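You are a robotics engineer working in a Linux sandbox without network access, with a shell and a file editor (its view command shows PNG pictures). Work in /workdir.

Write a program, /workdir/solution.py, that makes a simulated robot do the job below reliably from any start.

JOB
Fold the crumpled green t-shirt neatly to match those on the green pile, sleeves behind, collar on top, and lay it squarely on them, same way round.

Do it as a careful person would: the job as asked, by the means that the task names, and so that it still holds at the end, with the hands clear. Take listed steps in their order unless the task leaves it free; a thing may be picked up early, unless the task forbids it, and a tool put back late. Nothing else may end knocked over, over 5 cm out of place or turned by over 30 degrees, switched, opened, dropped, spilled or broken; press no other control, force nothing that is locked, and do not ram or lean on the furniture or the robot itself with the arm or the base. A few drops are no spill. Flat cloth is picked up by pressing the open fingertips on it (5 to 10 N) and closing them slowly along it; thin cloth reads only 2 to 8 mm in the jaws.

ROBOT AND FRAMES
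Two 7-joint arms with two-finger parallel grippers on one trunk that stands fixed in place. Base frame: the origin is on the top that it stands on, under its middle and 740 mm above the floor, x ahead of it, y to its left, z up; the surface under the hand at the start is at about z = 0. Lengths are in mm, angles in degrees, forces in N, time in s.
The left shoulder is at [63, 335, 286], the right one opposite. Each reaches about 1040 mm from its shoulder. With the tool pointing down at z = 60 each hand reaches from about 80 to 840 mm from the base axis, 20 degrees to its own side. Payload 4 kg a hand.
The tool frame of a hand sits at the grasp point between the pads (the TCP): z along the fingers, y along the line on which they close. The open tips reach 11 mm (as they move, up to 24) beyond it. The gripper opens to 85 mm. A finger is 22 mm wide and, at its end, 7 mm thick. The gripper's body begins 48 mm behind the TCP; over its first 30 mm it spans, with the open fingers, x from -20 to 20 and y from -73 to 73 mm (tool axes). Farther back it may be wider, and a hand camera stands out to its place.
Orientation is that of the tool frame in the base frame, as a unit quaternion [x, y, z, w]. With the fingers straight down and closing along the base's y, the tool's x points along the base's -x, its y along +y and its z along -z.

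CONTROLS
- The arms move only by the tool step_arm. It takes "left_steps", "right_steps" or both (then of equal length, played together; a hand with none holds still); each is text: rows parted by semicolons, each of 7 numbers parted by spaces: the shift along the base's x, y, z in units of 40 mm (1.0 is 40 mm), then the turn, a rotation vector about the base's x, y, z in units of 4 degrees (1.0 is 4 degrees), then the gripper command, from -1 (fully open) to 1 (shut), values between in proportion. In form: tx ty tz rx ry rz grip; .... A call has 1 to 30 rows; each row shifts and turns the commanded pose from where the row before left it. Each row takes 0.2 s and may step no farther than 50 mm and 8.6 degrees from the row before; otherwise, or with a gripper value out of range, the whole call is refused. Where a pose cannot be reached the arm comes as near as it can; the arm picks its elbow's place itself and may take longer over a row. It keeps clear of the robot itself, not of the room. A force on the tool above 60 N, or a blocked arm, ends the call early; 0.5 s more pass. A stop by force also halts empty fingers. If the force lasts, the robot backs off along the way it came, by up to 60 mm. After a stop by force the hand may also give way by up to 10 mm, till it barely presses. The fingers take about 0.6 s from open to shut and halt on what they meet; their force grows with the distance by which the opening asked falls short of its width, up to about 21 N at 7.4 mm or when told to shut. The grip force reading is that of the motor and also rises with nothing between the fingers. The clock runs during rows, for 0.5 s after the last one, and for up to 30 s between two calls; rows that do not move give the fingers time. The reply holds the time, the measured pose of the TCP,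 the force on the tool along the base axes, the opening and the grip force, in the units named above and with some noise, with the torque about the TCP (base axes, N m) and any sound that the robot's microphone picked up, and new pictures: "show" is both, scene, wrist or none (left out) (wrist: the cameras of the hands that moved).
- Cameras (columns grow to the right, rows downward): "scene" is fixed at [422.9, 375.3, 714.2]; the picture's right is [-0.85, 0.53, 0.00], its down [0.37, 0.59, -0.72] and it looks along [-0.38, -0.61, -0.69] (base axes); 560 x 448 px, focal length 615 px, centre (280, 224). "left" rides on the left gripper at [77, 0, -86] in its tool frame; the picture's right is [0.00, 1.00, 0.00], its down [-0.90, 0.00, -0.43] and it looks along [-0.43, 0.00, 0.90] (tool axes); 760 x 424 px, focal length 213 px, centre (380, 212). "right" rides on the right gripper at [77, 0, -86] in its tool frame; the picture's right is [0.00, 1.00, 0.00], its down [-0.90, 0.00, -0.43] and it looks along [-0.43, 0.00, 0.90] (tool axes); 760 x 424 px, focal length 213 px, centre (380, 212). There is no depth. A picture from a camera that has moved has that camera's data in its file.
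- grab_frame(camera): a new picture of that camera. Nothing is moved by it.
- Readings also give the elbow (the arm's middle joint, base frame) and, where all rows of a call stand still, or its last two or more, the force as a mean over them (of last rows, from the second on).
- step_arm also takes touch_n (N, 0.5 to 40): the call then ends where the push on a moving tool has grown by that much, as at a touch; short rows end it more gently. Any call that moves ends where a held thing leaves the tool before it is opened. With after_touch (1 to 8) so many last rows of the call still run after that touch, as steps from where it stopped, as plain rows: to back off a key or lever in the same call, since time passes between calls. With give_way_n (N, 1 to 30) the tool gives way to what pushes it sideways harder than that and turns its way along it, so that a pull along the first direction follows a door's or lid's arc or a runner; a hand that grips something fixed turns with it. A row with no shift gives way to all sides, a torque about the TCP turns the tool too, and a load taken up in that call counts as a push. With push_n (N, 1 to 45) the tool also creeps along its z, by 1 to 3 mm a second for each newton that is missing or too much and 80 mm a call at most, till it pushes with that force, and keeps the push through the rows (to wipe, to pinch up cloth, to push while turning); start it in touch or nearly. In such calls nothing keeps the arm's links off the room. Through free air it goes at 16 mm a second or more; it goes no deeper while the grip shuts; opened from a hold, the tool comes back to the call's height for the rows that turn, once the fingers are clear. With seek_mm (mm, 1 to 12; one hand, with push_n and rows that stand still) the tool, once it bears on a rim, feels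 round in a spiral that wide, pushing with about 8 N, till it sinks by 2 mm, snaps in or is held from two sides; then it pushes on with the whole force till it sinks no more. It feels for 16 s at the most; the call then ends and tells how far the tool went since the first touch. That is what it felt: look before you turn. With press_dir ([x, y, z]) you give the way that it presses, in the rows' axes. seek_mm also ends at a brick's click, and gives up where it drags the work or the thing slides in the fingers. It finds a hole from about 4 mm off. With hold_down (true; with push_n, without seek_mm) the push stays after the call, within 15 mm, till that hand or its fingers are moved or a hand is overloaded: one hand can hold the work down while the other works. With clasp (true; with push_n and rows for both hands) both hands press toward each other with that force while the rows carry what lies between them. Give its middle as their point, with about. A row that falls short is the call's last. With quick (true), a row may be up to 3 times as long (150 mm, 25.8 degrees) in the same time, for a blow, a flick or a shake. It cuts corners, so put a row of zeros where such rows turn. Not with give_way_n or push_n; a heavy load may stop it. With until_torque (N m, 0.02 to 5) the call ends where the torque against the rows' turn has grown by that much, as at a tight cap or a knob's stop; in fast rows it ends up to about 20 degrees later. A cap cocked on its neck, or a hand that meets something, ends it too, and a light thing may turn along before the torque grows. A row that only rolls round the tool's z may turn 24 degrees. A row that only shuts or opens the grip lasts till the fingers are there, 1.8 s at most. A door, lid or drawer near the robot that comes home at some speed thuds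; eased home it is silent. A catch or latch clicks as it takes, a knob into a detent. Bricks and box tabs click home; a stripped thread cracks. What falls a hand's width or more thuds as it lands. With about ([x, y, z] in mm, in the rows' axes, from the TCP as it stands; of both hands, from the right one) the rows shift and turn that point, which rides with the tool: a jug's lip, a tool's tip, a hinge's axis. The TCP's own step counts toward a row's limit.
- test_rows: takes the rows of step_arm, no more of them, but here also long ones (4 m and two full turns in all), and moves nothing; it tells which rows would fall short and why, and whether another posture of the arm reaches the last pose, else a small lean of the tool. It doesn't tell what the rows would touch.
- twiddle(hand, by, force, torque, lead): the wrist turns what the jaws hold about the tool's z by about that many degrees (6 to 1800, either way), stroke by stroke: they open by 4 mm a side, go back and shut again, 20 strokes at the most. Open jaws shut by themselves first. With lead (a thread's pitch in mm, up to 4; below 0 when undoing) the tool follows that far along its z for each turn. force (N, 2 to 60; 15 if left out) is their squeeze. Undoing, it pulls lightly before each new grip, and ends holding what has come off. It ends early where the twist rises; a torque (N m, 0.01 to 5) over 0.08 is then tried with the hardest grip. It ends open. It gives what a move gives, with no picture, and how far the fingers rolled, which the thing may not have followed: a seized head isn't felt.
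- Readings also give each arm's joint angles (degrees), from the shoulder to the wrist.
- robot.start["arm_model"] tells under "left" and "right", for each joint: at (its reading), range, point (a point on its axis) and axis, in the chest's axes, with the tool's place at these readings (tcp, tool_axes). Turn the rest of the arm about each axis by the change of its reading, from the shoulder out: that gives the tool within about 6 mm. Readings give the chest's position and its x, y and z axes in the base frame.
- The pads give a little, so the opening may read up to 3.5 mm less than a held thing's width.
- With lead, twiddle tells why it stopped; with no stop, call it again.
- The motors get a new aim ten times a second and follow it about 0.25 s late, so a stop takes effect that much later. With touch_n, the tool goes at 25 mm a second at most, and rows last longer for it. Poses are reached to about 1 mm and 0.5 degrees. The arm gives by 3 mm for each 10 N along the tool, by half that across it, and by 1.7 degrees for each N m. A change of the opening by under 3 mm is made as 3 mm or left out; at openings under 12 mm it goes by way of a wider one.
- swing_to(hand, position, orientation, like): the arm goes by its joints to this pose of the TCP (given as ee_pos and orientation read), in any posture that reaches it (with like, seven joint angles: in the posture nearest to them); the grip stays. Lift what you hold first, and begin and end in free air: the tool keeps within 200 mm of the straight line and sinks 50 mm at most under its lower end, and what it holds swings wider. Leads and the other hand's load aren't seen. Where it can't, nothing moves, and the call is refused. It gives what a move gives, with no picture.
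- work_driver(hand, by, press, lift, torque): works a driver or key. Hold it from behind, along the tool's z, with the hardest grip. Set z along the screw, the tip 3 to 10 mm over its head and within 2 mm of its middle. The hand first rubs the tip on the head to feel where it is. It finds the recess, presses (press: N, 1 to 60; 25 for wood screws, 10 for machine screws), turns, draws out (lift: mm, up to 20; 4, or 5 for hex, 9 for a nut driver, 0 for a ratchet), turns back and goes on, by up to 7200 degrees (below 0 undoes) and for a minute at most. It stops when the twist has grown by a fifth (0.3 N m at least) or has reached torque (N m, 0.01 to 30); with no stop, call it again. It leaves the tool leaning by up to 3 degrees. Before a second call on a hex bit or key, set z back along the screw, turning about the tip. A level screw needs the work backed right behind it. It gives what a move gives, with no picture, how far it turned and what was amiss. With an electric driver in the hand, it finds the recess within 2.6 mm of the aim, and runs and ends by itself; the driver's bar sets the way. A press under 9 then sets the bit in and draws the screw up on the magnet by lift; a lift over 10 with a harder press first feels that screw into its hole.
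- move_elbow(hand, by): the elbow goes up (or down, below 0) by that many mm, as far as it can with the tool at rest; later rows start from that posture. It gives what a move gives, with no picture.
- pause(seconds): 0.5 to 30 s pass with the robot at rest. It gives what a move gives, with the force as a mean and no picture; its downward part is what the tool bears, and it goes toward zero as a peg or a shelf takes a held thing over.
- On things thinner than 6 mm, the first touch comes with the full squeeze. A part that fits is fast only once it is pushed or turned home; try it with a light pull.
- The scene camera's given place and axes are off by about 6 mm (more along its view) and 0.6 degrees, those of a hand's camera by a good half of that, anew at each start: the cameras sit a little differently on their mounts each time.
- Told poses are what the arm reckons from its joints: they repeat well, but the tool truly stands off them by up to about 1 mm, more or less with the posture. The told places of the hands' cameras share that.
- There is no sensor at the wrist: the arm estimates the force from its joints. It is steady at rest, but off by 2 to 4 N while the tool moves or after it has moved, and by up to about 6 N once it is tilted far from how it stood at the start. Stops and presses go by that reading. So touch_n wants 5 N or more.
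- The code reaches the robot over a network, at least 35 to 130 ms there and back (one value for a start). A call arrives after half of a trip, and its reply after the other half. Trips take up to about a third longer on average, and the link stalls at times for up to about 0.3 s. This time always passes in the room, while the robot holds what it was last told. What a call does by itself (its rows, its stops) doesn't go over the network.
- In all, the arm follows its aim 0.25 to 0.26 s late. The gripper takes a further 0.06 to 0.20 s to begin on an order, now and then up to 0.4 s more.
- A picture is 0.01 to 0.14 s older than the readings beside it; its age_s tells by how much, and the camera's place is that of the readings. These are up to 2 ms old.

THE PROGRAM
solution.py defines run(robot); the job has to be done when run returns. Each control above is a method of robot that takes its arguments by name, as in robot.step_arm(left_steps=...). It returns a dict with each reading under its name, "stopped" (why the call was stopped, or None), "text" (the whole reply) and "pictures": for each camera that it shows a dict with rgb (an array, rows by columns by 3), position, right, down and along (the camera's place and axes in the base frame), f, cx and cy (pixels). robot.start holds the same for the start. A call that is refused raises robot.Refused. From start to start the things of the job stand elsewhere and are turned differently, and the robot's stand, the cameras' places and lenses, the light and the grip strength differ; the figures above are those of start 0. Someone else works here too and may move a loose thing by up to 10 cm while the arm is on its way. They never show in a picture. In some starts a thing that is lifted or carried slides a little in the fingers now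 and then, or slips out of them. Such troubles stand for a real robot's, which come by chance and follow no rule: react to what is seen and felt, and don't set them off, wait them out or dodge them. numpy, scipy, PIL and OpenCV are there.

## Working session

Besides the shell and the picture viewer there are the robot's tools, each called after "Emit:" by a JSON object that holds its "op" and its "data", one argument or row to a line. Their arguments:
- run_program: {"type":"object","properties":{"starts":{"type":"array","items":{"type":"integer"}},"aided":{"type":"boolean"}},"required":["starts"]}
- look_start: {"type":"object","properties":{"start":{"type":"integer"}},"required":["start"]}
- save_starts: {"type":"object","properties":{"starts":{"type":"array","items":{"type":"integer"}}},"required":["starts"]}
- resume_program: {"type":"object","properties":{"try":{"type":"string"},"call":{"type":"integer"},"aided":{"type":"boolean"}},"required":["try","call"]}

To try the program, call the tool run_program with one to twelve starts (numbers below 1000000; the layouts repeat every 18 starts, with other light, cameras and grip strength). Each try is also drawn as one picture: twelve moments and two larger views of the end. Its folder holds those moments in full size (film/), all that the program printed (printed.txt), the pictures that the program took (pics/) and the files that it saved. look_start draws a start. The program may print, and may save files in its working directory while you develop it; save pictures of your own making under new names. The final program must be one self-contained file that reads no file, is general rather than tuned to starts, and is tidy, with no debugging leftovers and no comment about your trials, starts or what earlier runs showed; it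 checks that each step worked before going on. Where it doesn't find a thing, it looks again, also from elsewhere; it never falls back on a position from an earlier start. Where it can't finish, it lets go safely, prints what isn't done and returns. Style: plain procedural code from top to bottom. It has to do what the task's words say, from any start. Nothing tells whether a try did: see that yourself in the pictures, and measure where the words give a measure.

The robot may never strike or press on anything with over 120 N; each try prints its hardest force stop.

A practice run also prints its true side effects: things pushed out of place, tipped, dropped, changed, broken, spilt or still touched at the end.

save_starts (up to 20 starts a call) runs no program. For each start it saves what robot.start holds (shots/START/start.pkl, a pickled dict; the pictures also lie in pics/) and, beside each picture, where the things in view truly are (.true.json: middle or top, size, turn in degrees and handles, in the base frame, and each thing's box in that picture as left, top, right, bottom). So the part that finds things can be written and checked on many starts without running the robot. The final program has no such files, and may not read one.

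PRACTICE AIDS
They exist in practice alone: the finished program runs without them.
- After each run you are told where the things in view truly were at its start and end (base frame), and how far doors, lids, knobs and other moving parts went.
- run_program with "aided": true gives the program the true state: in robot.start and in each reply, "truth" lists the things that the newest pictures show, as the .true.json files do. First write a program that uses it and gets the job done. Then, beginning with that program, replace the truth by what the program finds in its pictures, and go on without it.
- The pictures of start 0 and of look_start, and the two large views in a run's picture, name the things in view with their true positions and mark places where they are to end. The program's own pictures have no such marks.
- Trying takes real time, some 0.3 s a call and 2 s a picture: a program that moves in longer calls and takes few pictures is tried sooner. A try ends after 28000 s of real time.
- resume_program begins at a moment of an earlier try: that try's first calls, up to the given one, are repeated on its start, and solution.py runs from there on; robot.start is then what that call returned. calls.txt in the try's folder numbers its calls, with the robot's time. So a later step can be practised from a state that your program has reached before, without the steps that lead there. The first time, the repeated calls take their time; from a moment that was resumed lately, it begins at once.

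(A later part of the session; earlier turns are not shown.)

```bash
cd /workdir; wc -l sol/*; cat sol/c_task.py
```

```text
  422 sol/a_motion.py
  390 sol/b_vision.py
  468 sol/c_task.py
  286 sol/d_fold.py
   86 sol/z_debug.py
 1652 total


# ---------------------------------------------------------------- looking

def nearer_hand(xy):
    return "right" if xy[1] < 0 else "left"


def look_with(h, xy, z):
    """The view of one hand from above a place."""
    travel(aside({h: upright(xy, z)}), show="wrist")
    return pictures([h])


def look_closely(centre):
    """Two views of a place from either side, and the height of the cloth there."""
    h = nearer_hand(centre)
    views = look_with(h, centre + (10, 45), 290)
    move([{h: to(centre + (10, -45))}], show="wrist")
    views += pictures([h])
    untwist(h)
    return views, print_height(views, centre)


def measure_pile(centre):
    """Looks closely at a green patch; gives the pile's place, size, height and print, if that is what it is."""
    views, top = look_closely(centre)
    pile = pile_in(views, top - 12)
    note("pile", top, pile and (pile["pose"], pile["size"]))
    snap("pile", views, top - 12, pile and pile["mask"])
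    return pile and dict(pile, top=top, print=print_on(views, pile["mask"], top))


def find_pile(views):
    """Tries the green patches of these views, the squarest first."""
    green = patches(green_map(views, 45)[0], 8000)
    for patch in sorted(green, key=lambda patch: -patch.sum() / box_of(patch)[1].prod()):
        pile = measure_pile(GRID[patch].mean(axis=0))
        if pile:
            S["pile"] = pile
            return [other for other in green if other is not patch]
    raise Trouble("the green pile was not found")


def look_round():
    """Turns both hands on the spot and calibrates their cameras on the way; gives the first and the last views."""
    first, views = dict(S["pose"]), []
    S["mount errors"] = dict.fromkeys(HANDS, np.zeros(6))
    for share, lean in ((1, 0), (0.67, 0), (0.33, 10), (0, 25), (0, 0)):
        move([{h: to(z=LOOK_HEIGHT + share * (p["tip"][2] - LOOK_HEIGHT), yaw=180 + share * (p["yaw"] - 180), lean=(lean, 0), gap=85)
               for h, p in first.items()}], show="wrist")
        views += pictures()
    S["mount errors"] = mount_errors(views)
    return remounted(views[:2] + views[-2:], S["mount errors"])


def survey():
    """Maps the table, finds the pile and picks the place where the shirt is to be spread."""
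    views = look_round()
    S["table hue"] = {h: table_hue(picture) for h, picture in views[-2:]}
    map_table(views)
    heaps = find_pile(views)
    map_room(heaps[0] if heaps else S["pile"]["mask"], [S["pile"]["mask"]])
    pick_spot()


def pick_spot():
    """Picks the pose, collar toward the robot, in which the flat shirt has room and the hands reach what they fold."""
    needs = [(S["room"], beads(closed(OUTLINE), 30)[0], 60, 6), (GRID[..., 0], [(0, 0)], 270, 0.1), (S["walls"], OUTLINE[[0, -1]], 92, 20)]
    for h in HANDS:
        grips = np.array([(20, 62), (118, 217), (360, HALF_WIDTH), (LENGTH, 62)]) * (1, SIDE[h])
        needs += [(S["low"][h], grips, 5, 2), (S["room"], grips, 35, 16)]
    cost, spot = min((best_spot(angle, needs) for angle in (0, -4, 4, -8, 8)), key=lambda spot: spot[0] + abs(spot[1][2]))
    if "spot" not in S or shortfall(S["spot"][None, :2], S["spot"][2], needs)[0] > cost + 15:
        note("spot", spot, round(cost))
        S["spot"], S["middle"] = spot, spot[1]


def look():
    """Looks down on the work place with both hands; gives the views and the shirt's patch."""
    centre = placed(S["spot"], (195, 0))
    for shift in ((0, 0), (-90, 0), (90, 0), (0, -200), (0, 200)):
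        travel({h: upright(centre + shift + (0, 150 * SIDE[h]), LOOK_HEIGHT) for h in HANDS}, show="wrist")
        views = pictures()
        truth()
        for h in HANDS:
            untwist(h)
        green, seen = green_map(views, 4)
        S["things"] = np.where(seen, bare_and_taken(views)[1], S["things"])
        found = patches(green, 6000)
        loose = [patch for patch in found if (patch & S["pile"]["mask"]).sum() < 0.2 * S["pile"]["mask"].sum()]
        loose = loose or patches(green & ~behind_pile(views), 12000)
        if loose and seen[ndi.binary_dilation(loose[0], iterations=3)].mean() > 0.99:
            map_room(loose[0], [S["pile"]["mask"]] + [patch for patch in found if not (patch & loose[0]).any()])
            return views, loose[0]
    raise Trouble("the shirt was not found")


# ---------------------------------------------------------------- taking hold and letting go

def holds(h, tip, bite, lean=(0, 0), tilt=2.5, cost=0.0):
    """The poses in which a hand can hold the cloth so far in from a tip, its outer finger the lower one."""
    edge, inward = tip[:2]
    xy = edge + (bite - 2) * heading(inward)
    room = lookup(S["room"], placed((*xy, inward), [(-30, 0), (-13, 0), (17, 0)])).min()
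    xy = xy + np.clip(19 - room, 0, 3) * heading(inward)
    poses = []
    for yaw in inward + 90 + 180 * np.arange(-3, 5):
        level = level_lean(h, xy, yaw, lean @ heading(yaw)) if abs(yaw - azimuth(h, xy) - 180) < 165 else None
        if level is not None and room > 10 and all(np.linalg.norm(xy - at) > 30 for at in S["missed"]):
            poses.append({"tip": np.array([*xy, 0.0]), "yaw": yaw, "lean": level + tilt * heading(inward), "gap": 0.0, "inward": inward,
                          "width": bite + 9, "roomy": room > 19, "wanted": np.asarray(lean, float), "cost": cost + max(0, 25 - room)})
    return poses


def opened(pose, height):
    """The pose of a hand that stands open over its hold, at this height; an idle hand's stays as it is."""
    if "inward" not in pose:
        return pose
    return arrived(pose, to(pose["tip"][:2] - (pose["width"] / 2 - 2) * heading(pose["inward"]), pose["tip"][2] + height, gap=pose["width"]))


def combined(options):
    """Every way to pick one of its holds for each hand."""
    return [dict(zip(options, chosen)) for chosen in itertools.product(*options.values())]


def choose(choices, route, variants=(None,)):
    """Of these holds and the variants of a route, the best that the arms can do: (poses, stations), or None."""
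    plans = []
    for held in choices:
        if leeway({h: opened(p, 60) for h, p in aside(held).items()}) > 5:
            for rank, variant in enumerate(variants):
                stations = route(held, variant)
                poses = aside(held, stations)
                room = leeway_along(poses, stations)
                awkward = np.mean([0.2 * np.linalg.norm(p["lean"]) + p["cost"] for p in held.values()])
                if room > 10:
                    plans.append((8 * rank + awkward - min(room, 45), poses, stations))
                if room > 45:
                    break
    for cost, poses, stations in sorted(plans, key=lambda plan: plan[0])[:40]:
        above = way_to({h: opened(p, 100) for h, p in poses.items()})
        if passable(above + [{h: to(p["tip"][:2], p["tip"][2]) for h, p in poses.items()}] + stations):
            note("   chosen", len(plans), round(cost), round(leeway_along(poses, stations)), [(round(p["yaw"]), p["lean"]) for p in poses.values()])
            return poses, stations
    note("   no plan", len(plans), len(choices))
    return None


def touch_height(pose, width):
    """The height of a pose at which the lower of the open fingers meets what the cloth lies on."""
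    x, y, z = attitude(pose["yaw"], pose["lean"])[2]
    drawn_back = 57 * (0.9956 - math.sqrt(1 - (width / 114 - 0.094) ** 2))
    return pose["tip"][2] + z * drawn_back + 11 * abs(x) + (width / 2 + 5) * abs(y)


def felt_height(xy, guess):
    """The height at which the fingers touch the cloth at a place."""
    h = nearer_hand(xy)
    travel(aside({h: dict(upright(xy, guess + 50), gap=40)}))
    move([{h: to(z=guess + 18)}])
    if play([{h: to(z=guess - 25, speed=5)}], touch_n=6):
        raise Trouble("the fingers did not touch the pile")
    height = S["pose"][h]["tip"][2] - touch_height(dict(S["pose"][h], tip=np.zeros(3)), 40)
    move([{h: to(z=guess + 120, lean=(0, 0))}])
    note("felt", height, guess)
    return height


def nip(poses, thickness=HOLDING):
    """Takes hold of the cloth's edge: the inner finger stays on the cloth while the outer one sweeps toward it.

    A hand that has less than this thickness in its jaws tries again: deeper, lower and, where there is room, wider.
    """
    hands = [h for h in HANDS if "inward" in poses[h]]
    inward = {h: heading(poses[h]["inward"]) for h in hands}
    travel({h: opened(p, 100) for h, p in poses.items()})
    for more in (0, 4, 8):
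        ends = {h: poses[h]["tip"][:2] + more * inward[h] for h in hands}
        width = {h: poses[h]["width"] + 1.75 * more * poses[h]["roomy"] for h in hands}
        move([{h: to(ends[h] - (width[h] / 2 - 2) * inward[h], poses[h]["tip"][2] + 32, gap=width[h]) for h in hands}])
        pressing = hands
        while pressing and not play([{h: to(z=touch_height(poses[h], width[h]) - 1 - more / 4, speed=6) for h in pressing}], touch_n=14):
            pressing = [h for h in pressing if f"({h} hand)" not in (S["reply"]["stopped"] or f"({h} hand)")]
        rise = {h: touch_height(poses[h], 4) - touch_height(poses[h], width[h]) + 0.8 for h in hands}
        play([{h: to(ends[h], S["pose"][h]["tip"][2] + rise[h], poses[h]["yaw"] + 2, gap=0, rows=5) for h in hands},
              {h: to(yaw=poses[h]["yaw"], rows=3) for h in hands}, {h: to(z=S["pose"][h]["tip"][2] + 16, rows=2) for h in hands}])
        hands = [h for h in hands if not holding(h) or (gap(h) < thickness and more < 8)]
        if not hands:
            S["missed"] = []
            return
        note("MISSED NIP", hands, [gap(h) for h in hands])
        move([{h: to(z=S["pose"][h]["tip"][2] - 8, gap=width[h], rows=3) for h in hands}])
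    S["missed"] += [poses[h]["tip"][:2] for h in hands]
    raise Trouble("the fingers did not catch the cloth")


def holding(h):
    return S["pose"][h]["gap"] == 0 and gap(h) >= HOLDING


def carry(stations):
    """Moves the hands that hold the cloth, and checks that they still do."""
    move(stations)
    if not all(holding(h) for h in stations[0]):
        raise Trouble("the cloth slipped out of the fingers")


def with_release(stations, ways, brush=28, opening=14):
    """Adds four stations: the fingers open a little, stroke the held edge down these ways, and lift off."""
    rise, wide = 0.4 * (opening - 14), max(opening, 30)
    steps = ((3, rise, 1, opening, 3), (brush, rise + 2, 1, opening, 3), (brush, 40, 0.7, wide, 1), (brush, 85, 0.4, wide, 1))
    return stations + [{h: to(last["xy"] + along * ways[h], last["z"] + up, None, share * np.asarray(last["lean"]), width, rows=rows)
                        for h, last in stations[-1].items()} for along, up, share, width, rows in steps]


def carry_and_release(stations):
    carry(stations[:-4])
    S["let go"] = [(S["pose"][h]["tip"][:2], gap(h)) for h in stations[0]]
    if not play(stations[-4:]):
        play([dict.fromkeys(stations[-1], to(gap=30, rows=3)), {h: to(z=point["z"]) for h, point in stations[-1].items()}])
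    for h in stations[0]:
        if abs(S["reply"][h + "_joint angles"][4]) > 100:  # a wrist that has flipped over can be swung back only while it is nearly straight
            play([{h: to(z=S["pose"][h]["tip"][2] + 40)}])
            untwist(h)


def perform(plan, thickness=HOLDING):
    """Carries out what was chosen; tells whether there was a plan at all."""
    if plan:
        nip(plan[0], thickness)
        carry_and_release(plan[1])
    return bool(plan)


# ---------------------------------------------------------------- spreading the shirt

def drag_route(h):
    """Stations that let the shirt hang from one hand and then draw it out along a free lane."""
    lane = [(u, v) for u in range(-250, 251, 50) for v in (-70, 70)]
    needs = [(S["room"], lane, 60, 1), (S["high"][h], [(-300 * SIDE[h], 0)], -30, 1), (GRID[..., 0], lane, 300, 0.02)]
    needs += [(S["low"][k], [(250 * SIDE[k], 0)], 40, 2) for k in HANDS] + [(S["room"], [(295 * SIDE[h], 0)], 60, 1)]
    spot = min((best_spot(angle, needs) for angle in (90, 80, 100, 70, 110)), key=lambda spot: spot[0])[1]
    way = [(0, 540), (-300, 540), (-295, 465), (-170, 395), (30, 210), (235, 25), (260, 12)]
    points = [(placed(spot, (u * SIDE[h], 0)), z) for u, z in way]
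    stations = [{h: to(z=220)}] + [{h: to(xy, z, azimuth(h, xy) + 180, (0, 0))} for xy, z in points]
    return with_release(stations, {h: heading(90 * SIDE[h])}, 15)


def drag_out(tips):
    """Hangs the shirt from the first of these tips that its hand can take, and draws it out toward that hand's side."""
    for h, tip in tips:
        note("drag_out", h, tip)
        if perform(choose(combined({h: holds(h, tip, 22)}), lambda held, stations: stations, [drag_route(h)])):
            return True
    return False


def far_tips(tips, origin):
    """The tips, those that are sharp and far from a point first, each with the nearer hand and then the other."""
    tips = sorted(tips, key=lambda tip: 250 * tip[2] - np.linalg.norm(tip[0] - origin))
    return [(h, tip) for tip in tips for h in sorted(HANDS, key=lambda h: np.linalg.norm(tip[0] - SHOULDER[h][:2] - (200, 0)))]


def lay_run(shape):
    """How far the hands go as they lay down cloth of this shape."""
    return min(shape[:, 0].max() + 25 + shape[:, 0].min() / 4, 400)


def lay_spots(span, shape, turns):
    """Where the shirt could be laid from two hands, turned so far from the work pose, best first: (pose, the hands' places in it).

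    The shape is that of the cloth as it will lie, trailing along the pose's axis.
    """
    near = -np.linalg.norm(GRID - placed(S["spot"], (LENGTH - 45, 0)), axis=2)
    spots = []
    for turn in turns:
        ends = {h: np.array([0, span / 2 * SIDE[h] * (1 if abs(turn) < 90 else -1)]) for h in HANDS}
        needs = [(S["room"], beads(closed(shape), 40)[0], 30, 3), (S["room"], list(ends.values()), 55, 4)]
        needs += [(S["low"][h], [ends[h]], 20, 2) for h in HANDS] + [(S["high"][h], [ends[h] + (lay_run(shape), 0)], 15, 2) for h in HANDS]
        cost, spot = best_spot(S["spot"][2] + turn, needs + [(near, [(shape[0, 0], 0)], 0, 0.04 * (abs(turn) < 90))])
        spots.append((cost + 0.4 * min(abs(turn), 90), spot, ends))
    return [spot[1:] for spot in sorted(spots, key=lambda spot: spot[0]) if spot[0] < 110]


def untwisted(h, xy, yaw, most=135):
    """The nearest yaw that twists the wrist by no more than so much at this place."""
    return np.clip(yaw, azimuth(h, xy) + 180 - most, azimuth(h, xy) + 180 + most)


def lay_route(poses, spot, ends, shape):
    """Stations that lift the shirt, carry it round and lay it out; what stands out ahead of the hands is set straight down."""
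    hang, ahead, run = shape[:, 0].max(), -shape[:, 0].min(), lay_run(shape)
    pair = [poses["left"]["tip"][:2] - poses["right"]["tip"][:2], placed(spot, ends["left"]) - placed(spot, ends["right"])]
    turn = wrap(bearing(pair[1]) - 90) - wrap(bearing(pair[0]) - 90)
    lifted = {h: dict(p, tip=np.array([*p["tip"][:2], hang + 115]), lean=np.zeros(2)) for h, p in poses.items()}
    way = [(run, hang + 115), (run, hang + 35), (run / 2, (hang + ahead) / 2 + 12), (20, ahead + 22), (0, ahead / 2 + 14), (0, 10)]
    stations = []
    for u, z in way:
        stations.append({})
        for h, p in poses.items():
            xy = placed(spot, ends[h] + (u, 0))
            stations[-1][h] = to(xy, z, untwisted(h, xy, p["yaw"] + turn), (0, 0), speed=35, rows=2)
    start = {h: arrived(lifted[h], stations[0][h]) for h in HANDS}
    stations = [{h: to(z=hang + 115, lean=(0, 0)) for h in HANDS}] + swing(lifted, start) + stations
    return with_release(stations, {h: SIDE[h] * unit(pair[1]) for h in HANDS}, 18)


def draw_taut():
    """Lifts the shirt over the work place and parts the hands till it pulls; gives their distance with it just taut."""
    carry([{h: to(z=380, lean=(0, 0)) for h in HANDS}])
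    line = S["pose"]["left"]["tip"][:2] - S["pose"]["right"]["tip"][:2]
    span, goal = np.linalg.norm(line), {}
    for h in HANDS:
        xy = placed(S["spot"], (170, SIDE[h] * span / 2))
        goal[h] = arrived(S["pose"][h], to(xy, yaw=untwisted(h, xy, S["pose"][h]["yaw"] - wrap(bearing(line) - 90))))
    stations = swing(S["pose"], goal)
    if leeway_along(S["pose"], stations) > 10 and passable(stations):
        carry(stations)
    left, right = (S["pose"][h]["tip"][:2] for h in HANDS)

    def parted(width, speed):
        return [{h: to((left + right) / 2 + SIDE[h] * width / 2 * unit(left - right), speed=speed) for h in HANDS}]

    widths = [w for w in range(500, int(span), -20) if leeway_along(S["pose"], parted(w, 5)) > 10]
    if widths:
        play(parted(widths[0], 5), touch_n=5)
        span = max(span, 0.88 * np.linalg.norm(S["pose"]["left"]["tip"] - S["pose"]["right"]["tip"]))
        carry(parted(span, 30))
    return span


def hanging_shape(span):
    """Roughly how the shirt will lie when two unknown points that far apart are held."""
    ahead, hang, half = (80, 290, 130) if span > 350 else (0, 370, 190)
    return np.array([(hang, -half), (0, -span / 2 - 20), (-ahead, 0), (0, span / 2 + 20), (hang, half)])


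def lay_out(tips, turns, span=None, shape=None):
    """Lifts the shirt by a tip for each hand and lays it down; tells whether it did. Without a span, the hands feel for it."""
    def routes(span):
        form = hanging_shape(span) if shape is None else shape
        return [lambda held, spot=spot, ends=ends: lay_route(held, spot, ends, form) for spot, ends in lay_spots(span, form, turns)]

    line = tips["left"][0] - tips["right"][0]
    options = combined({h: holds(h, tips[h], 22) for h in HANDS}) if abs(wrap(bearing(line) - 90)) < 120 else []
    plan = choose(options, lambda held, route: route(held), routes(span or np.linalg.norm(line) - 35))
    if not plan:
        return False
    nip(plan[0])
    span = span or draw_taut()
    for route in routes(span):
        stations = route(S["pose"])
        if leeway_along(S["pose"], stations) > 5 and passable(stations):
            note("lay_out", [p["xy"] for p in stations[-5].values()], "span", round(np.linalg.norm(line)), round(span), [gap(h) for h in HANDS])
            carry_and_release(stations)
            return True
    raise Trouble("there is no way to lay the shirt down")


def open_up(tips):
    """Lays the shirt out by two sharp tips far apart, avoiding what was just held: a thick wad, or the same two."""
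    def worth(pair):
        held = [[(np.linalg.norm(tip[0] - at), thick) for at, thick in S["let go"] if len(S["let go"]) == 2] for tip in pair]
        again = all(any(distance < 130 for distance, _ in found) for found in held)
        wads = sum(distance < 60 and thick > 3.05 for found in held for distance, thick in found)
        return np.linalg.norm(pair[0][0] - pair[1][0]) - 400 * (pair[0][2] + pair[1][2]) - 170 * wads - 250 * again

    pairs = [pair for pair in itertools.combinations(tips, 2) if np.linalg.norm(pair[0][0] - pair[1][0]) > 230]
    for pair in sorted(pairs, key=worth, reverse=True)[:3]:
        pair = sorted(pair, key=lambda tip: -tip[0][1])
        if any(lay_out(dict(zip(HANDS, order)), (0, -15, 15, -30, 30, -50, 50, 180, -155, 155)) for order in (pair, pair[::-1])):
            return True
    return False


def sleeve_ends(shirt, pose, face_up):
    """The tips of the sleeves, each for the hand on whose side it belongs with the shirt face down."""
    sides = {h: -SIDE[h] if face_up else SIDE[h] for h in HANDS}
    return {h: corner(shirt, pose, SLEEVE_END * (1, side), (-0.15, side)) for h, side in sides.items()}


def lay_by_sleeves(tips):
    span = min(np.linalg.norm(tips["left"][0] - tips["right"][0]) - 10, 2 * SLEEVE_END[1] - 35)
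    return lay_out(tips, (0, -10, 10, -20, 20), span, OUTLINE - (SLEEVE_END[0], 0))


def pull_hem(shirt, pose, peel):
    """Draws the shirt smooth and onto the work place by its hem; peeling it back first turns the shoulders out."""
    points = GRID[shirt]
    flat = local(pose, points)
    skirt = flat[:, 0] > SKIRT[0, 0]
    corners = {h: tip_toward(points[skirt], flat[skirt] @ unit((1, SIDE[h])))[0] for h in HANDS}
    across = unit(corners["left"] - corners["right"])
    outward = bearing(across) - 90
    edges = {h: edge_along(shirt, corners[h] - 24 * SIDE[h] * across - 40 * heading(outward), heading(outward)) for h in HANDS}
    ends = {h: placed(S["spot"], (LENGTH - 18, (HALF_WIDTH - 23) * SIDE[h])) for h in HANDS}
    turn = wrap(S["spot"][2] - outward)
    radius = min(LENGTH - 18 - flat[:, 0].min(), 262)
    early = max(0.1, 1 - 45 / np.linalg.norm(sum(ends[h] - edges[h] for h in HANDS) / 2 + 18 * heading(outward)))
    way = [(0, early / 4, 50), (0, early, 45)]
    if peel:
        way += [(back, early, z) for back, z in ((90, 120), (radius, radius + 18), (radius + 55, radius + 12), (radius - 20, radius), (100, 130))]

    def route(poses, _):
        stations = [{h: to(p["tip"][:2] + (ends[h] - p["tip"][:2]) * t - back * heading(outward + turn), z, p["yaw"] + turn * t, (0, 0), speed=25)
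                     for h, p in poses.items()} for back, t, z in way + [(0, 0.5 + early / 2, 42), (0, 1, 8)]]
        return with_release(stations, dict.fromkeys(HANDS, heading(S["spot"][2])), 18)

    note("pull_hem", edges, peel)
    return perform(choose(combined({h: holds(h, (edges[h], outward + 180), 19) for h in HANDS}), route))


def sleeves_out(shirt, pose):
    """How far out the shorter sleeve reaches."""
    flat = local(pose, GRID[shirt])
    return min(flat[:, 1].max(), -flat[:, 1].min())


def spread(anew):
    """Works on the shirt till it lies flat and face down on the work place; gives its patch and its pose.

    When it is to be spread anew, the shirt is moved at least once, however it lies.
    """
    done, S["let go"] = [], []
    while True:
        views, shirt = look()
        pick_spot()
        skirt, skirt_fit = max((find_line(shirt, line) for line in SKIRTS), key=lambda fit: fit[1])
        yoke, yoke_fit = find_line(shirt, YOKE)
        pose = yoke if yoke_fit > 0.84 else skirt if skirt_fit > 0.9 and sleeves_out(shirt, skirt) > 170 else find_shirt(shirt)
        tips = tips_of(shirt)
        note("SPREAD", done[-1:], pose, "skirt", round(skirt_fit, 2), skirt, "yoke", round(yoke_fit, 2), yoke, "area", shirt.sum() * 4, [g for _, g in S["let go"]])
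        snap(f"{done[-1:]} A {shirt.sum() * .004:.0f}", views, 4, None, [] if pose is None else [placed(pose, closed(OUTLINE))], [e[0] for e in tips])
        if pose is not None:
            flat = local(pose, GRID[shirt])
            top_edge = flat[abs(flat[:, 1]) < 20, 0].min(initial=LENGTH)
            face_up = (local(pose, print_on(views, shirt, 4))[:, 0] > top_edge + 55).sum() > 25
            if skirt_fit > 0.8 and not face_up and abs(wrap(skirt[2] - S["spot"][2])) < 25 and sleeves_out(shirt, skirt) > 170:
                whole = settle(shirt, closed(OUTLINE), skirt)[0]
                off = local(S["spot"], placed(skirt, (LENGTH, 0))) - (LENGTH, 0)
                note("   flat?", overlap(shirt, placed(whole, OUTLINE)), off, sleeves_out(shirt, skirt), whole, S["spot"])
                rim = placed(whole, OUTLINE)
                in_place = -20 < off[0] < 45 and abs(off[1]) < 30 and lookup(S["room"], rim).min() > 18 and lookup(S["walls"], rim).min() > 80
                if in_place and lies_flat(shirt, whole) and (done or not anew):
                    return shirt, whole
                if off[0] < -12 and done[-2:] != ["hem"] * 2 and pull_hem(shirt, skirt, yoke_fit < 0.84):
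                    done.append("hem")
                    continue
        if len(done) >= 16:
            raise Trouble("the shirt could not be spread")
        if pose is not None and done[-6:].count("sleeves") < 3:
            sleeves = sleeve_ends(shirt, pose, face_up)
            note("   up", face_up, sleeves)
            if lay_by_sleeves(sleeves):
                done.append("sleeves")
                continue
            if drag_out(sorted(sleeves.items(), key=lambda item: np.linalg.norm(item[1][0] - SHOULDER[item[0]][:2]))):
                done += ["drag"] * 2
                continue
        wide = shirt.sum() * CELL ** 2 > 52000 and done[-3:] != ["open"] * 3 and done[-1:] != ["drag"]
        if (wide or done[-2:] == ["drag"] * 2) and open_up(tips):
            done.append("open")
        elif drag_out(far_tips(tips, S["let go"][0][0] if done[-1:] == ["drag"] else GRID[shirt].mean(axis=0))):
            done.append("drag")
        else:
            raise Trouble("no tip of the shirt is within reach")
```

```bash
cd /workdir; cat sol/d_fold.py; cat dev/final.py
```

```text
# ---------------------------------------------------------------- folding

def fold_route(poses, line, land, lean):
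    """Stations that carry the held edge over a fold line, given as a pose whose axis points to that edge.

    The hands tip over with the cloth: early where that takes an arm toward its own side, else late.
    """
    out = heading(line[2])
    stations = []
    for t in np.arange(1, 7) / 6:
        stations.append({})
        for h, p in poses.items():
            radius = local(line, p["tip"][:2])[0]
            xy = p["tip"][:2] - out * radius * (1 - math.cos(math.pi * t))
            z = 6 + (land - 6) * t + (3 + 0.8 * radius) * math.sin(math.pi * t)
            share = t ** (2.5 ** (out[1] * SIDE[h]))
            yaw = p["yaw"] + 2 * t * wrap(line[2] + 180 - p["inward"])
            stations[-1][h] = to(xy, z, yaw, p["lean"] * (1 - share) + (p["wanted"] + out * lean) * share, speed=25)
    return with_release(stations, dict.fromkeys(HANDS, -out))


def fold_over(choices, line, land, leans, thickness=HOLDING):
    """Folds the cloth over a line with the best of these holds."""
    if not perform(choose(choices, lambda held, lean: fold_route(held, line, land, lean), leans), thickness):
        raise Trouble("the hands cannot reach the edge that is to be folded")


def outline_with(folded, half, length=LENGTH):
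    """The shirt's outline with these sides folded in, and folded to this length."""
    return np.c_[OUTLINE[:, 0].clip(0, length), OUTLINE[:, 1].clip(-half if -1 in folded else -999, half if 1 in folded else 999)]


def check(pose, outline, what, least_fit):
    """Looks whether the shirt has this outline, wherever it lies; gives its patch and its pose."""
    views, shirt = look()
    shift = GRID[shirt].mean(axis=0) - GRID[drawn(placed(pose, outline))].mean(axis=0)
    pose, fit = settle(shirt, closed(outline), pose + (*shift, 0))
    share = overlap(shirt, placed(pose, outline))
    note("CHECK", what, pose, round(fit, 2), round(share, 3), widths(shirt, pose))
    snap(f"{what} {fit:.2f} {share:.3f}", views, 4, None, [placed(pose, closed(outline))])
    if share < 0.88 or fit < least_fit:
        raise Trouble(what + " did not come out right")
    return shirt, pose


def fold_side(shirt, pose, side, half):
    """Folds a side in, one hand at the cuff and one at the hem."""
    out = pose[2] + 90 * side
    cuff, hem = (edge_along(shirt, placed(pose, (u, 0)), heading(out)) for u in (118, LENGTH - 27))
    choices = []
    for h, k in OTHER.items():
        choices += combined({h: [hold for lean in (0, 15) for hold in holds(h, (cuff, out + 180), 19, lean * heading(pose[2]))],
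                             k: [hold for skew in (0, 15, 30) for hold in holds(k, (hem, out + 180 + side * skew), 19, cost=skew)]})
    fold_over(choices, np.array([*placed(pose, (100, side * (half + 2))), out - 2 * side]), 14, (32, 22, 12))


def ends_of(shirt, pose, direction):
    """For each hand, the point of the narrowed shirt's far (direction 0) or near end (180) on that hand's side."""
    return {h: edge_along(shirt, placed(pose, (140, 62 * SIDE[h])), heading(pose[2] + direction), 300) for h in HANDS}


def far_holds(shirt, pose):
    """The ways in which both hands can hold the far end of the narrowed shirt, leaning apart."""
    return combined({h: [hold for skew in (0, 25) for lean in (10, 20) for hold in
                         holds(h, (edge, pose[2] + 180 + skew * SIDE[h]), 22, lean * heading(pose[2] - 90 * SIDE[h]), cost=skew)]
                     for h, edge in ends_of(shirt, pose, 0).items()})


def fold_in_half(shirt, pose):
    """Lays the hem, with the sides that lie on it, just behind the shoulders."""
    middle = local(pose, [edge for direction in (0, 180) for edge in ends_of(shirt, pose, direction).values()])[:, 0].mean()
    fold_over(far_holds(shirt, pose), np.array([*placed(pose, (middle + 15, 0)), pose[2]]), 22, (22, 12), 2.1)


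def slide_out(shirt, pose, distance):
    """Draws the folded shirt away from the robot by its fold."""
    def route(poses, _):
        stations = [{h: to(p["tip"][:2] + distance * t * heading(pose[2]), z, lean=p["lean"], speed=15) for h, p in poses.items()} for t, z in ((0.2, 20), (1, 8))]
        return with_release(stations, dict.fromkeys(HANDS, heading(pose[2])), 18, 18)

    if not perform(choose(far_holds(shirt, pose), route)):
        raise Trouble("the hands cannot reach the folded shirt")


def find_pile_again():
    """Measures the pile anew, since it may have been moved."""
    pile = measure_pile(S["pile"]["pose"][:2])
    if pile:
        S["pile"] = pile
    else:
        look()
        find_pile(pictures())
    S["pile height"] = felt_height(S["pile"]["pose"][:2], S["pile"]["top"])


def fold(shirt, pose):
    """Folds the flat shirt to the size of the pile; gives its pose."""
    length, half = S["pile"]["size"] * (1, 0.5)
    folded = []
    for side in (1, -1):
        fold_side(shirt, pose, side, half)
        folded.append(side)
        shirt, pose = check(pose, outline_with(folded, half), "a side fold", 0.6)
    fold_in_half(shirt, pose)
    return check(pose, outline_with(folded, half, length + 8), "the last fold", 0.85)[1]


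# ---------------------------------------------------------------- onto the pile

def stretch_for(h, point):
    """From 0 to 1, how far a hand has to lean sideways to bring this point of the folded shirt onto the pile."""
    pile = S["pile"]["pose"]
    tilt = tilt_at(h, upright(placed(pile, (point[0], -point[1])), S["pile height"]))
    return np.clip((abs(tilt @ heading(pile[2] + 90)) - 25) / 12, 0, 1)


def stack_route(poses, package, hang, leans):
    """Stations that lift the folded shirt by its shoulders and lay it on the pile, turned over.

    Each hand has two leans for the pile: one toward the other hand, and one back toward the fold. A hand that leans
    more there than when it took hold wrings its corner up and inward, so it goes lower and the other farther out.
    """
    pile, top = S["pile"]["pose"], S["pile height"]
    turn = wrap(pile[2] + 180 - package[2])
    held = {h: local(package, p["tip"][:2]) for h, p in poses.items()}
    across = heading(pile[2] + 90)
    stretch = {h: stretch_for(h, held[h]) for h in HANDS}
    wring = {h: stretch[h] * min(1, 1.3 - np.linalg.norm(p["wanted"]) / 33) for h, p in poses.items()}
    stations = [{h: to(placed(package, (u + along * hang, v)), up * hang, speed=25) for h, (u, v) in held.items()}
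                for along, up in ((0.1, 0.35), (0.4, 0.8), (0.8, 1.15))]
    stations.append({h: to(z=top + hang + 45, rows=3) for h in HANDS})
    way = [(hang / 2, hang + 45, 0.2), (hang + 8, hang + 45, 0.6), (hang + 8, hang, 0.6)]
    way += [(hang * (1 - math.sin(a)), 17 + (hang - 19) * math.cos(a), 0.6 + 0.8 * a / math.pi) for a in np.radians([20, 40, 55, 70, 82, 90])]
    for along, z, t in way:
        stations.append({})
        for h, p in poses.items():
            xy = placed(pile, held[h] * (1, -1) + (along + 6 * max(wring.values()), -8 * SIDE[h] * wring[OTHER[h]]))
            lean = placed((0, 0, pile[2]), (min(t * leans[h][1], 32 - 15 * stretch[h]), SIDE[h] * leans[h][0]))
            edge = 11 * abs(pointing(tilt_at(h, dict(upright(xy, top + z), lean=lean)))[:2] @ across)
            height = top + z + edge - 14 * wring[h] * (z - 17) / hang
            stations[-1][h] = to(xy, height, untwisted(h, xy, p["yaw"] + turn, 157), lean, speed=30 if z > hang else 20, rows=2)
    return with_release(stations, dict.fromkeys(HANDS, -heading(pile[2])), 55, 36)


def plan_stack(shirt, pose, half_span):
    """Plans to take the folded shirt by shoulders and hem together, and to lay it on the pile.

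    The hands take hold nearly upright; one that will have to stretch for the pile rather does so leaning already.
    """
    flat = local(pose, GRID[shirt])
    low, high = flat.min(axis=0), flat.max(axis=0)
    package = np.array([*placed(pose, (low + high) / 2), pose[2]])
    options, hang = {h: [] for h in HANDS}, LENGTH - 41 - (high[0] - low[0])
    along = (high[0] - low[0]) / 2 - hang
    for h in HANDS:
        steep = round(20 * stretch_for(h, (along, half_span * SIDE[h])))
        for skew, lean, more in sorted({(0, 0, 0), (0, 10, 0), (15, 0, 0), (15, 10, 0), (0, 10, steep)}):
            grip, inward = placed(package, (along, (half_span - more / 5) * SIDE[h])), pose[2] - skew * SIDE[h]
            edge = edge_along(shirt, grip, -heading(inward)) - 3 * heading(inward)
            bite = np.linalg.norm(grip - edge) + 2
            tilt = math.degrees(7 / (bite + 16))  # the outer finger is on the table when the inner one is on all the layers
            found = holds(h, (edge, inward), bite, (lean + more) * heading(inward - 90 * SIDE[h]), tilt, skew / 3 + 2 * (steep - more))
            options[h] += [p for p in found if np.linalg.norm(p["lean"]) < 16 + more and in_reach(h, opened(p, 0)["tip"], p["lean"])]
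    leans = [{"left": (left, back), "right": (right, 28)} for back in (28, 48, 10, 0) for left, right in ((10, 10), (22, 0), (0, 22), (36, 0))]
    return choose(combined(options), lambda held, lean: stack_route(held, package, hang, lean), leans)


def stack(pose):
    """Lays the folded shirt on the pile; where it lies too near the robot for that, it is drawn out first."""
    find_pile_again()
    length, half = S["pile"]["size"] * (1, 0.5)
    for distance in (110, 0):
        shirt, pose = check(pose, outline_with((1, -1), half, length + 8), "the folded shirt", 0.85)
        if any(perform(plan_stack(shirt, pose, half_span), 4.5) for half_span in (68, 74)):
            return
        if distance:
            slide_out(shirt, pose, distance)
    raise Trouble("the hands cannot both reach the pile")


def smooth():
    """Strokes the slack out of the shirt's chest toward the collar, too lightly to shift the pile."""
    pile = S["pile"]["pose"]
    h = nearer_hand(pile)
    start, end = placed(pile, [(-48, 0), (-76, 0)])
    z = S["pile height"] + 15 + touch_height(upright((0, 0), 0), 85)
    travel(aside({h: upright(start, z + 70, 180 + wrap(pile[2] - 180))}))
    move([{h: to(z=z, speed=15)}, {h: to(z=z, rows=2)}, {h: to(end, speed=6)}, {h: to(end, rows=2)}, {h: to(z=z + 70)}])


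def inspect():
    """Checks that the shirt lies smoothly on the pile, within its edges, with the print where the pile has it."""
    pile = S["pile"]
    views, top = look_closely(pile["pose"][:2])
    green = green_map(views, top - 14)[0]
    patch = max(patches(green) or [green], key=lambda patch: (patch & pile["mask"]).sum())
    white = print_on(views, patch, top)
    snap("end", views, top - 14, patch, [placed(pile["pose"], np.array([(1, 1), (1, -1), (-1, -1), (-1, 1), (1, 1)]) * pile["size"] / 2)])
    rise = top - S["pile height"]
    if rise < 8 or len(white) < 0.6 * len(pile["print"]):
        note("INSPECT", top, pile["top"], len(white), len(pile["print"]))
        raise Trouble("the shirt does not lie face up on the pile")
    flat = local(pile["pose"], GRID[patch])
    overhang = max((abs(flat) - pile["size"] / 2).max(), (np.ptp(flat, axis=0) - pile["size"]).max())
    shift = local(pile["pose"], white.mean(axis=0)) - local(pile["pose"], pile["print"].mean(axis=0))
    note("INSPECT", top, pile["top"], len(white), len(pile["print"]), "overhang", round(overhang), "shift", shift, "creased", round(creased(views, pile["pose"], top), 3))
    if overhang > 22 or abs(shift).max() > 28:
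        raise Trouble("the shirt does not lie squarely on the pile")
    if rise > 34 or creased(views, pile["pose"], top) > 0.012:
        raise Trouble("the shirt does not lie smoothly on the pile")


# ---------------------------------------------------------------- the job

def put_down():
    """Lets go of the shirt, if it is held: where it is if that is low over the table, else on a free lane."""
    high = [h for h in HANDS if holding(h) and S["pose"][h]["tip"][2] > 45]
    high = sorted(high, key=lambda h: abs(S["pose"][h]["tip"][1] - S["middle"]))[:1]
    free = [h for h in HANDS if h not in high]
    play([{h: to(gap=max(30, S["pose"][h]["gap"]), rows=4) for h in free}, {h: to(z=max(S["pose"][h]["tip"][2], 180)) for h in free}])
    for h in free:
        untwist(h)
    for h in high:
        stations = drag_route(h)[1:]
        poses = aside({h: arrived(S["pose"][h], stations[0][h])}, stations)
        move([{h: to(z=max(S["pose"][h]["tip"][2], 300))}])
        travel(poses)
        carry_and_release(stations)


def take_off_pile():
    """Pinches up a shirt that lies badly on the pile, and draws it out on the table."""
    pile = S["pile"]
    h = nearer_hand(pile["pose"])
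    for xy in placed(pile["pose"], [(0, 0), (45, 45), (-45, -45), (45, -45), (-45, 45)]):
        travel(aside({h: dict(upright(xy, pile["top"] + 110), gap=50)}))
        move([{h: to(z=pile["top"] + 45)}])
        play([{h: to(z=pile["top"] - 15, speed=5)}], touch_n=6)
        z = S["pose"][h]["tip"][2] - touch_height(upright(xy, 0), 50)
        play([{h: to(z=z, gap=0, rows=6)}, {h: to(rows=3)}, {h: to(z=z + 60, speed=15)}])
        if holding(h):
            put_down()
            return
    raise Trouble("the shirt was not found")


def fetch():
    """Makes sure that the shirt lies on the table."""
    try:
        look()
    except Trouble:
        take_off_pile()


def begin(robot):
    S.update(robot=robot, reply=robot.start, chest=np.array(robot.start["chest position"]), missed=[])
    S["model"] = {h: {key: np.array(value, float) for key, value in robot.start["arm_model"][h].items()} for h in HANDS}
    S["pose"] = {h: dict(measured(h), gap=gap(h)) for h in HANDS}
    S["middle"] = np.mean([S["pose"][h]["tip"][1] for h in HANDS])


def run(robot):
    begin(robot)
    for attempt in range(ATTEMPTS):
        try:
            if attempt:
                put_down()
            if "spot" in S:
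                fetch()
            else:
                survey()
            stack(fold(*spread(attempt > 0)))
            smooth()
            inspect()
            print("The shirt is folded and lies on the pile.")
            return
        except (Trouble, robot.Refused) as trouble:
            note("TROUBLE", trouble)
            print("Starting over:", trouble)
    try:
        put_down()
    except (Trouble, robot.Refused):
        play([dict.fromkeys(HANDS, to(gap=85, rows=4))])
    print("Not done: the shirt is not folded on the pile.")
"""builds the tidy single file from sol/"""
import re,sys
src="".join(open(f"/workdir/sol/{n}.py").read() for n in ("a_motion","b_vision","c_task","d_fold"))
src=re.sub(r"    for h in poses:\n        off = .*\n        if off > 25: note.*\n","",src)
out=[]
for l in src.split("\n"):
    s=l.strip()
    if re.match(r"(note|log|snap|truth)\(",s) or re.match(r"if .*: note\(",s) or s.startswith('S["predicted"]') or s.endswith("# dev"): continue
    out.append(l.replace(".Refused as e:",".Refused:"))
src="\n".join(out).rstrip()+"\n"
open(sys.argv[1] if len(sys.argv)>1 else "/workdir/solution.py","w").write(src)
compile(src,"x","exec")
assert not re.search(r"\b(note|log|snap|truth)\((?!cv2)",src.replace("np.log(","")), re.findall(r".*\b(?:note|log|snap|truth)\(.*",src)
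print("final",len(src.split("\n")),"lines")
```

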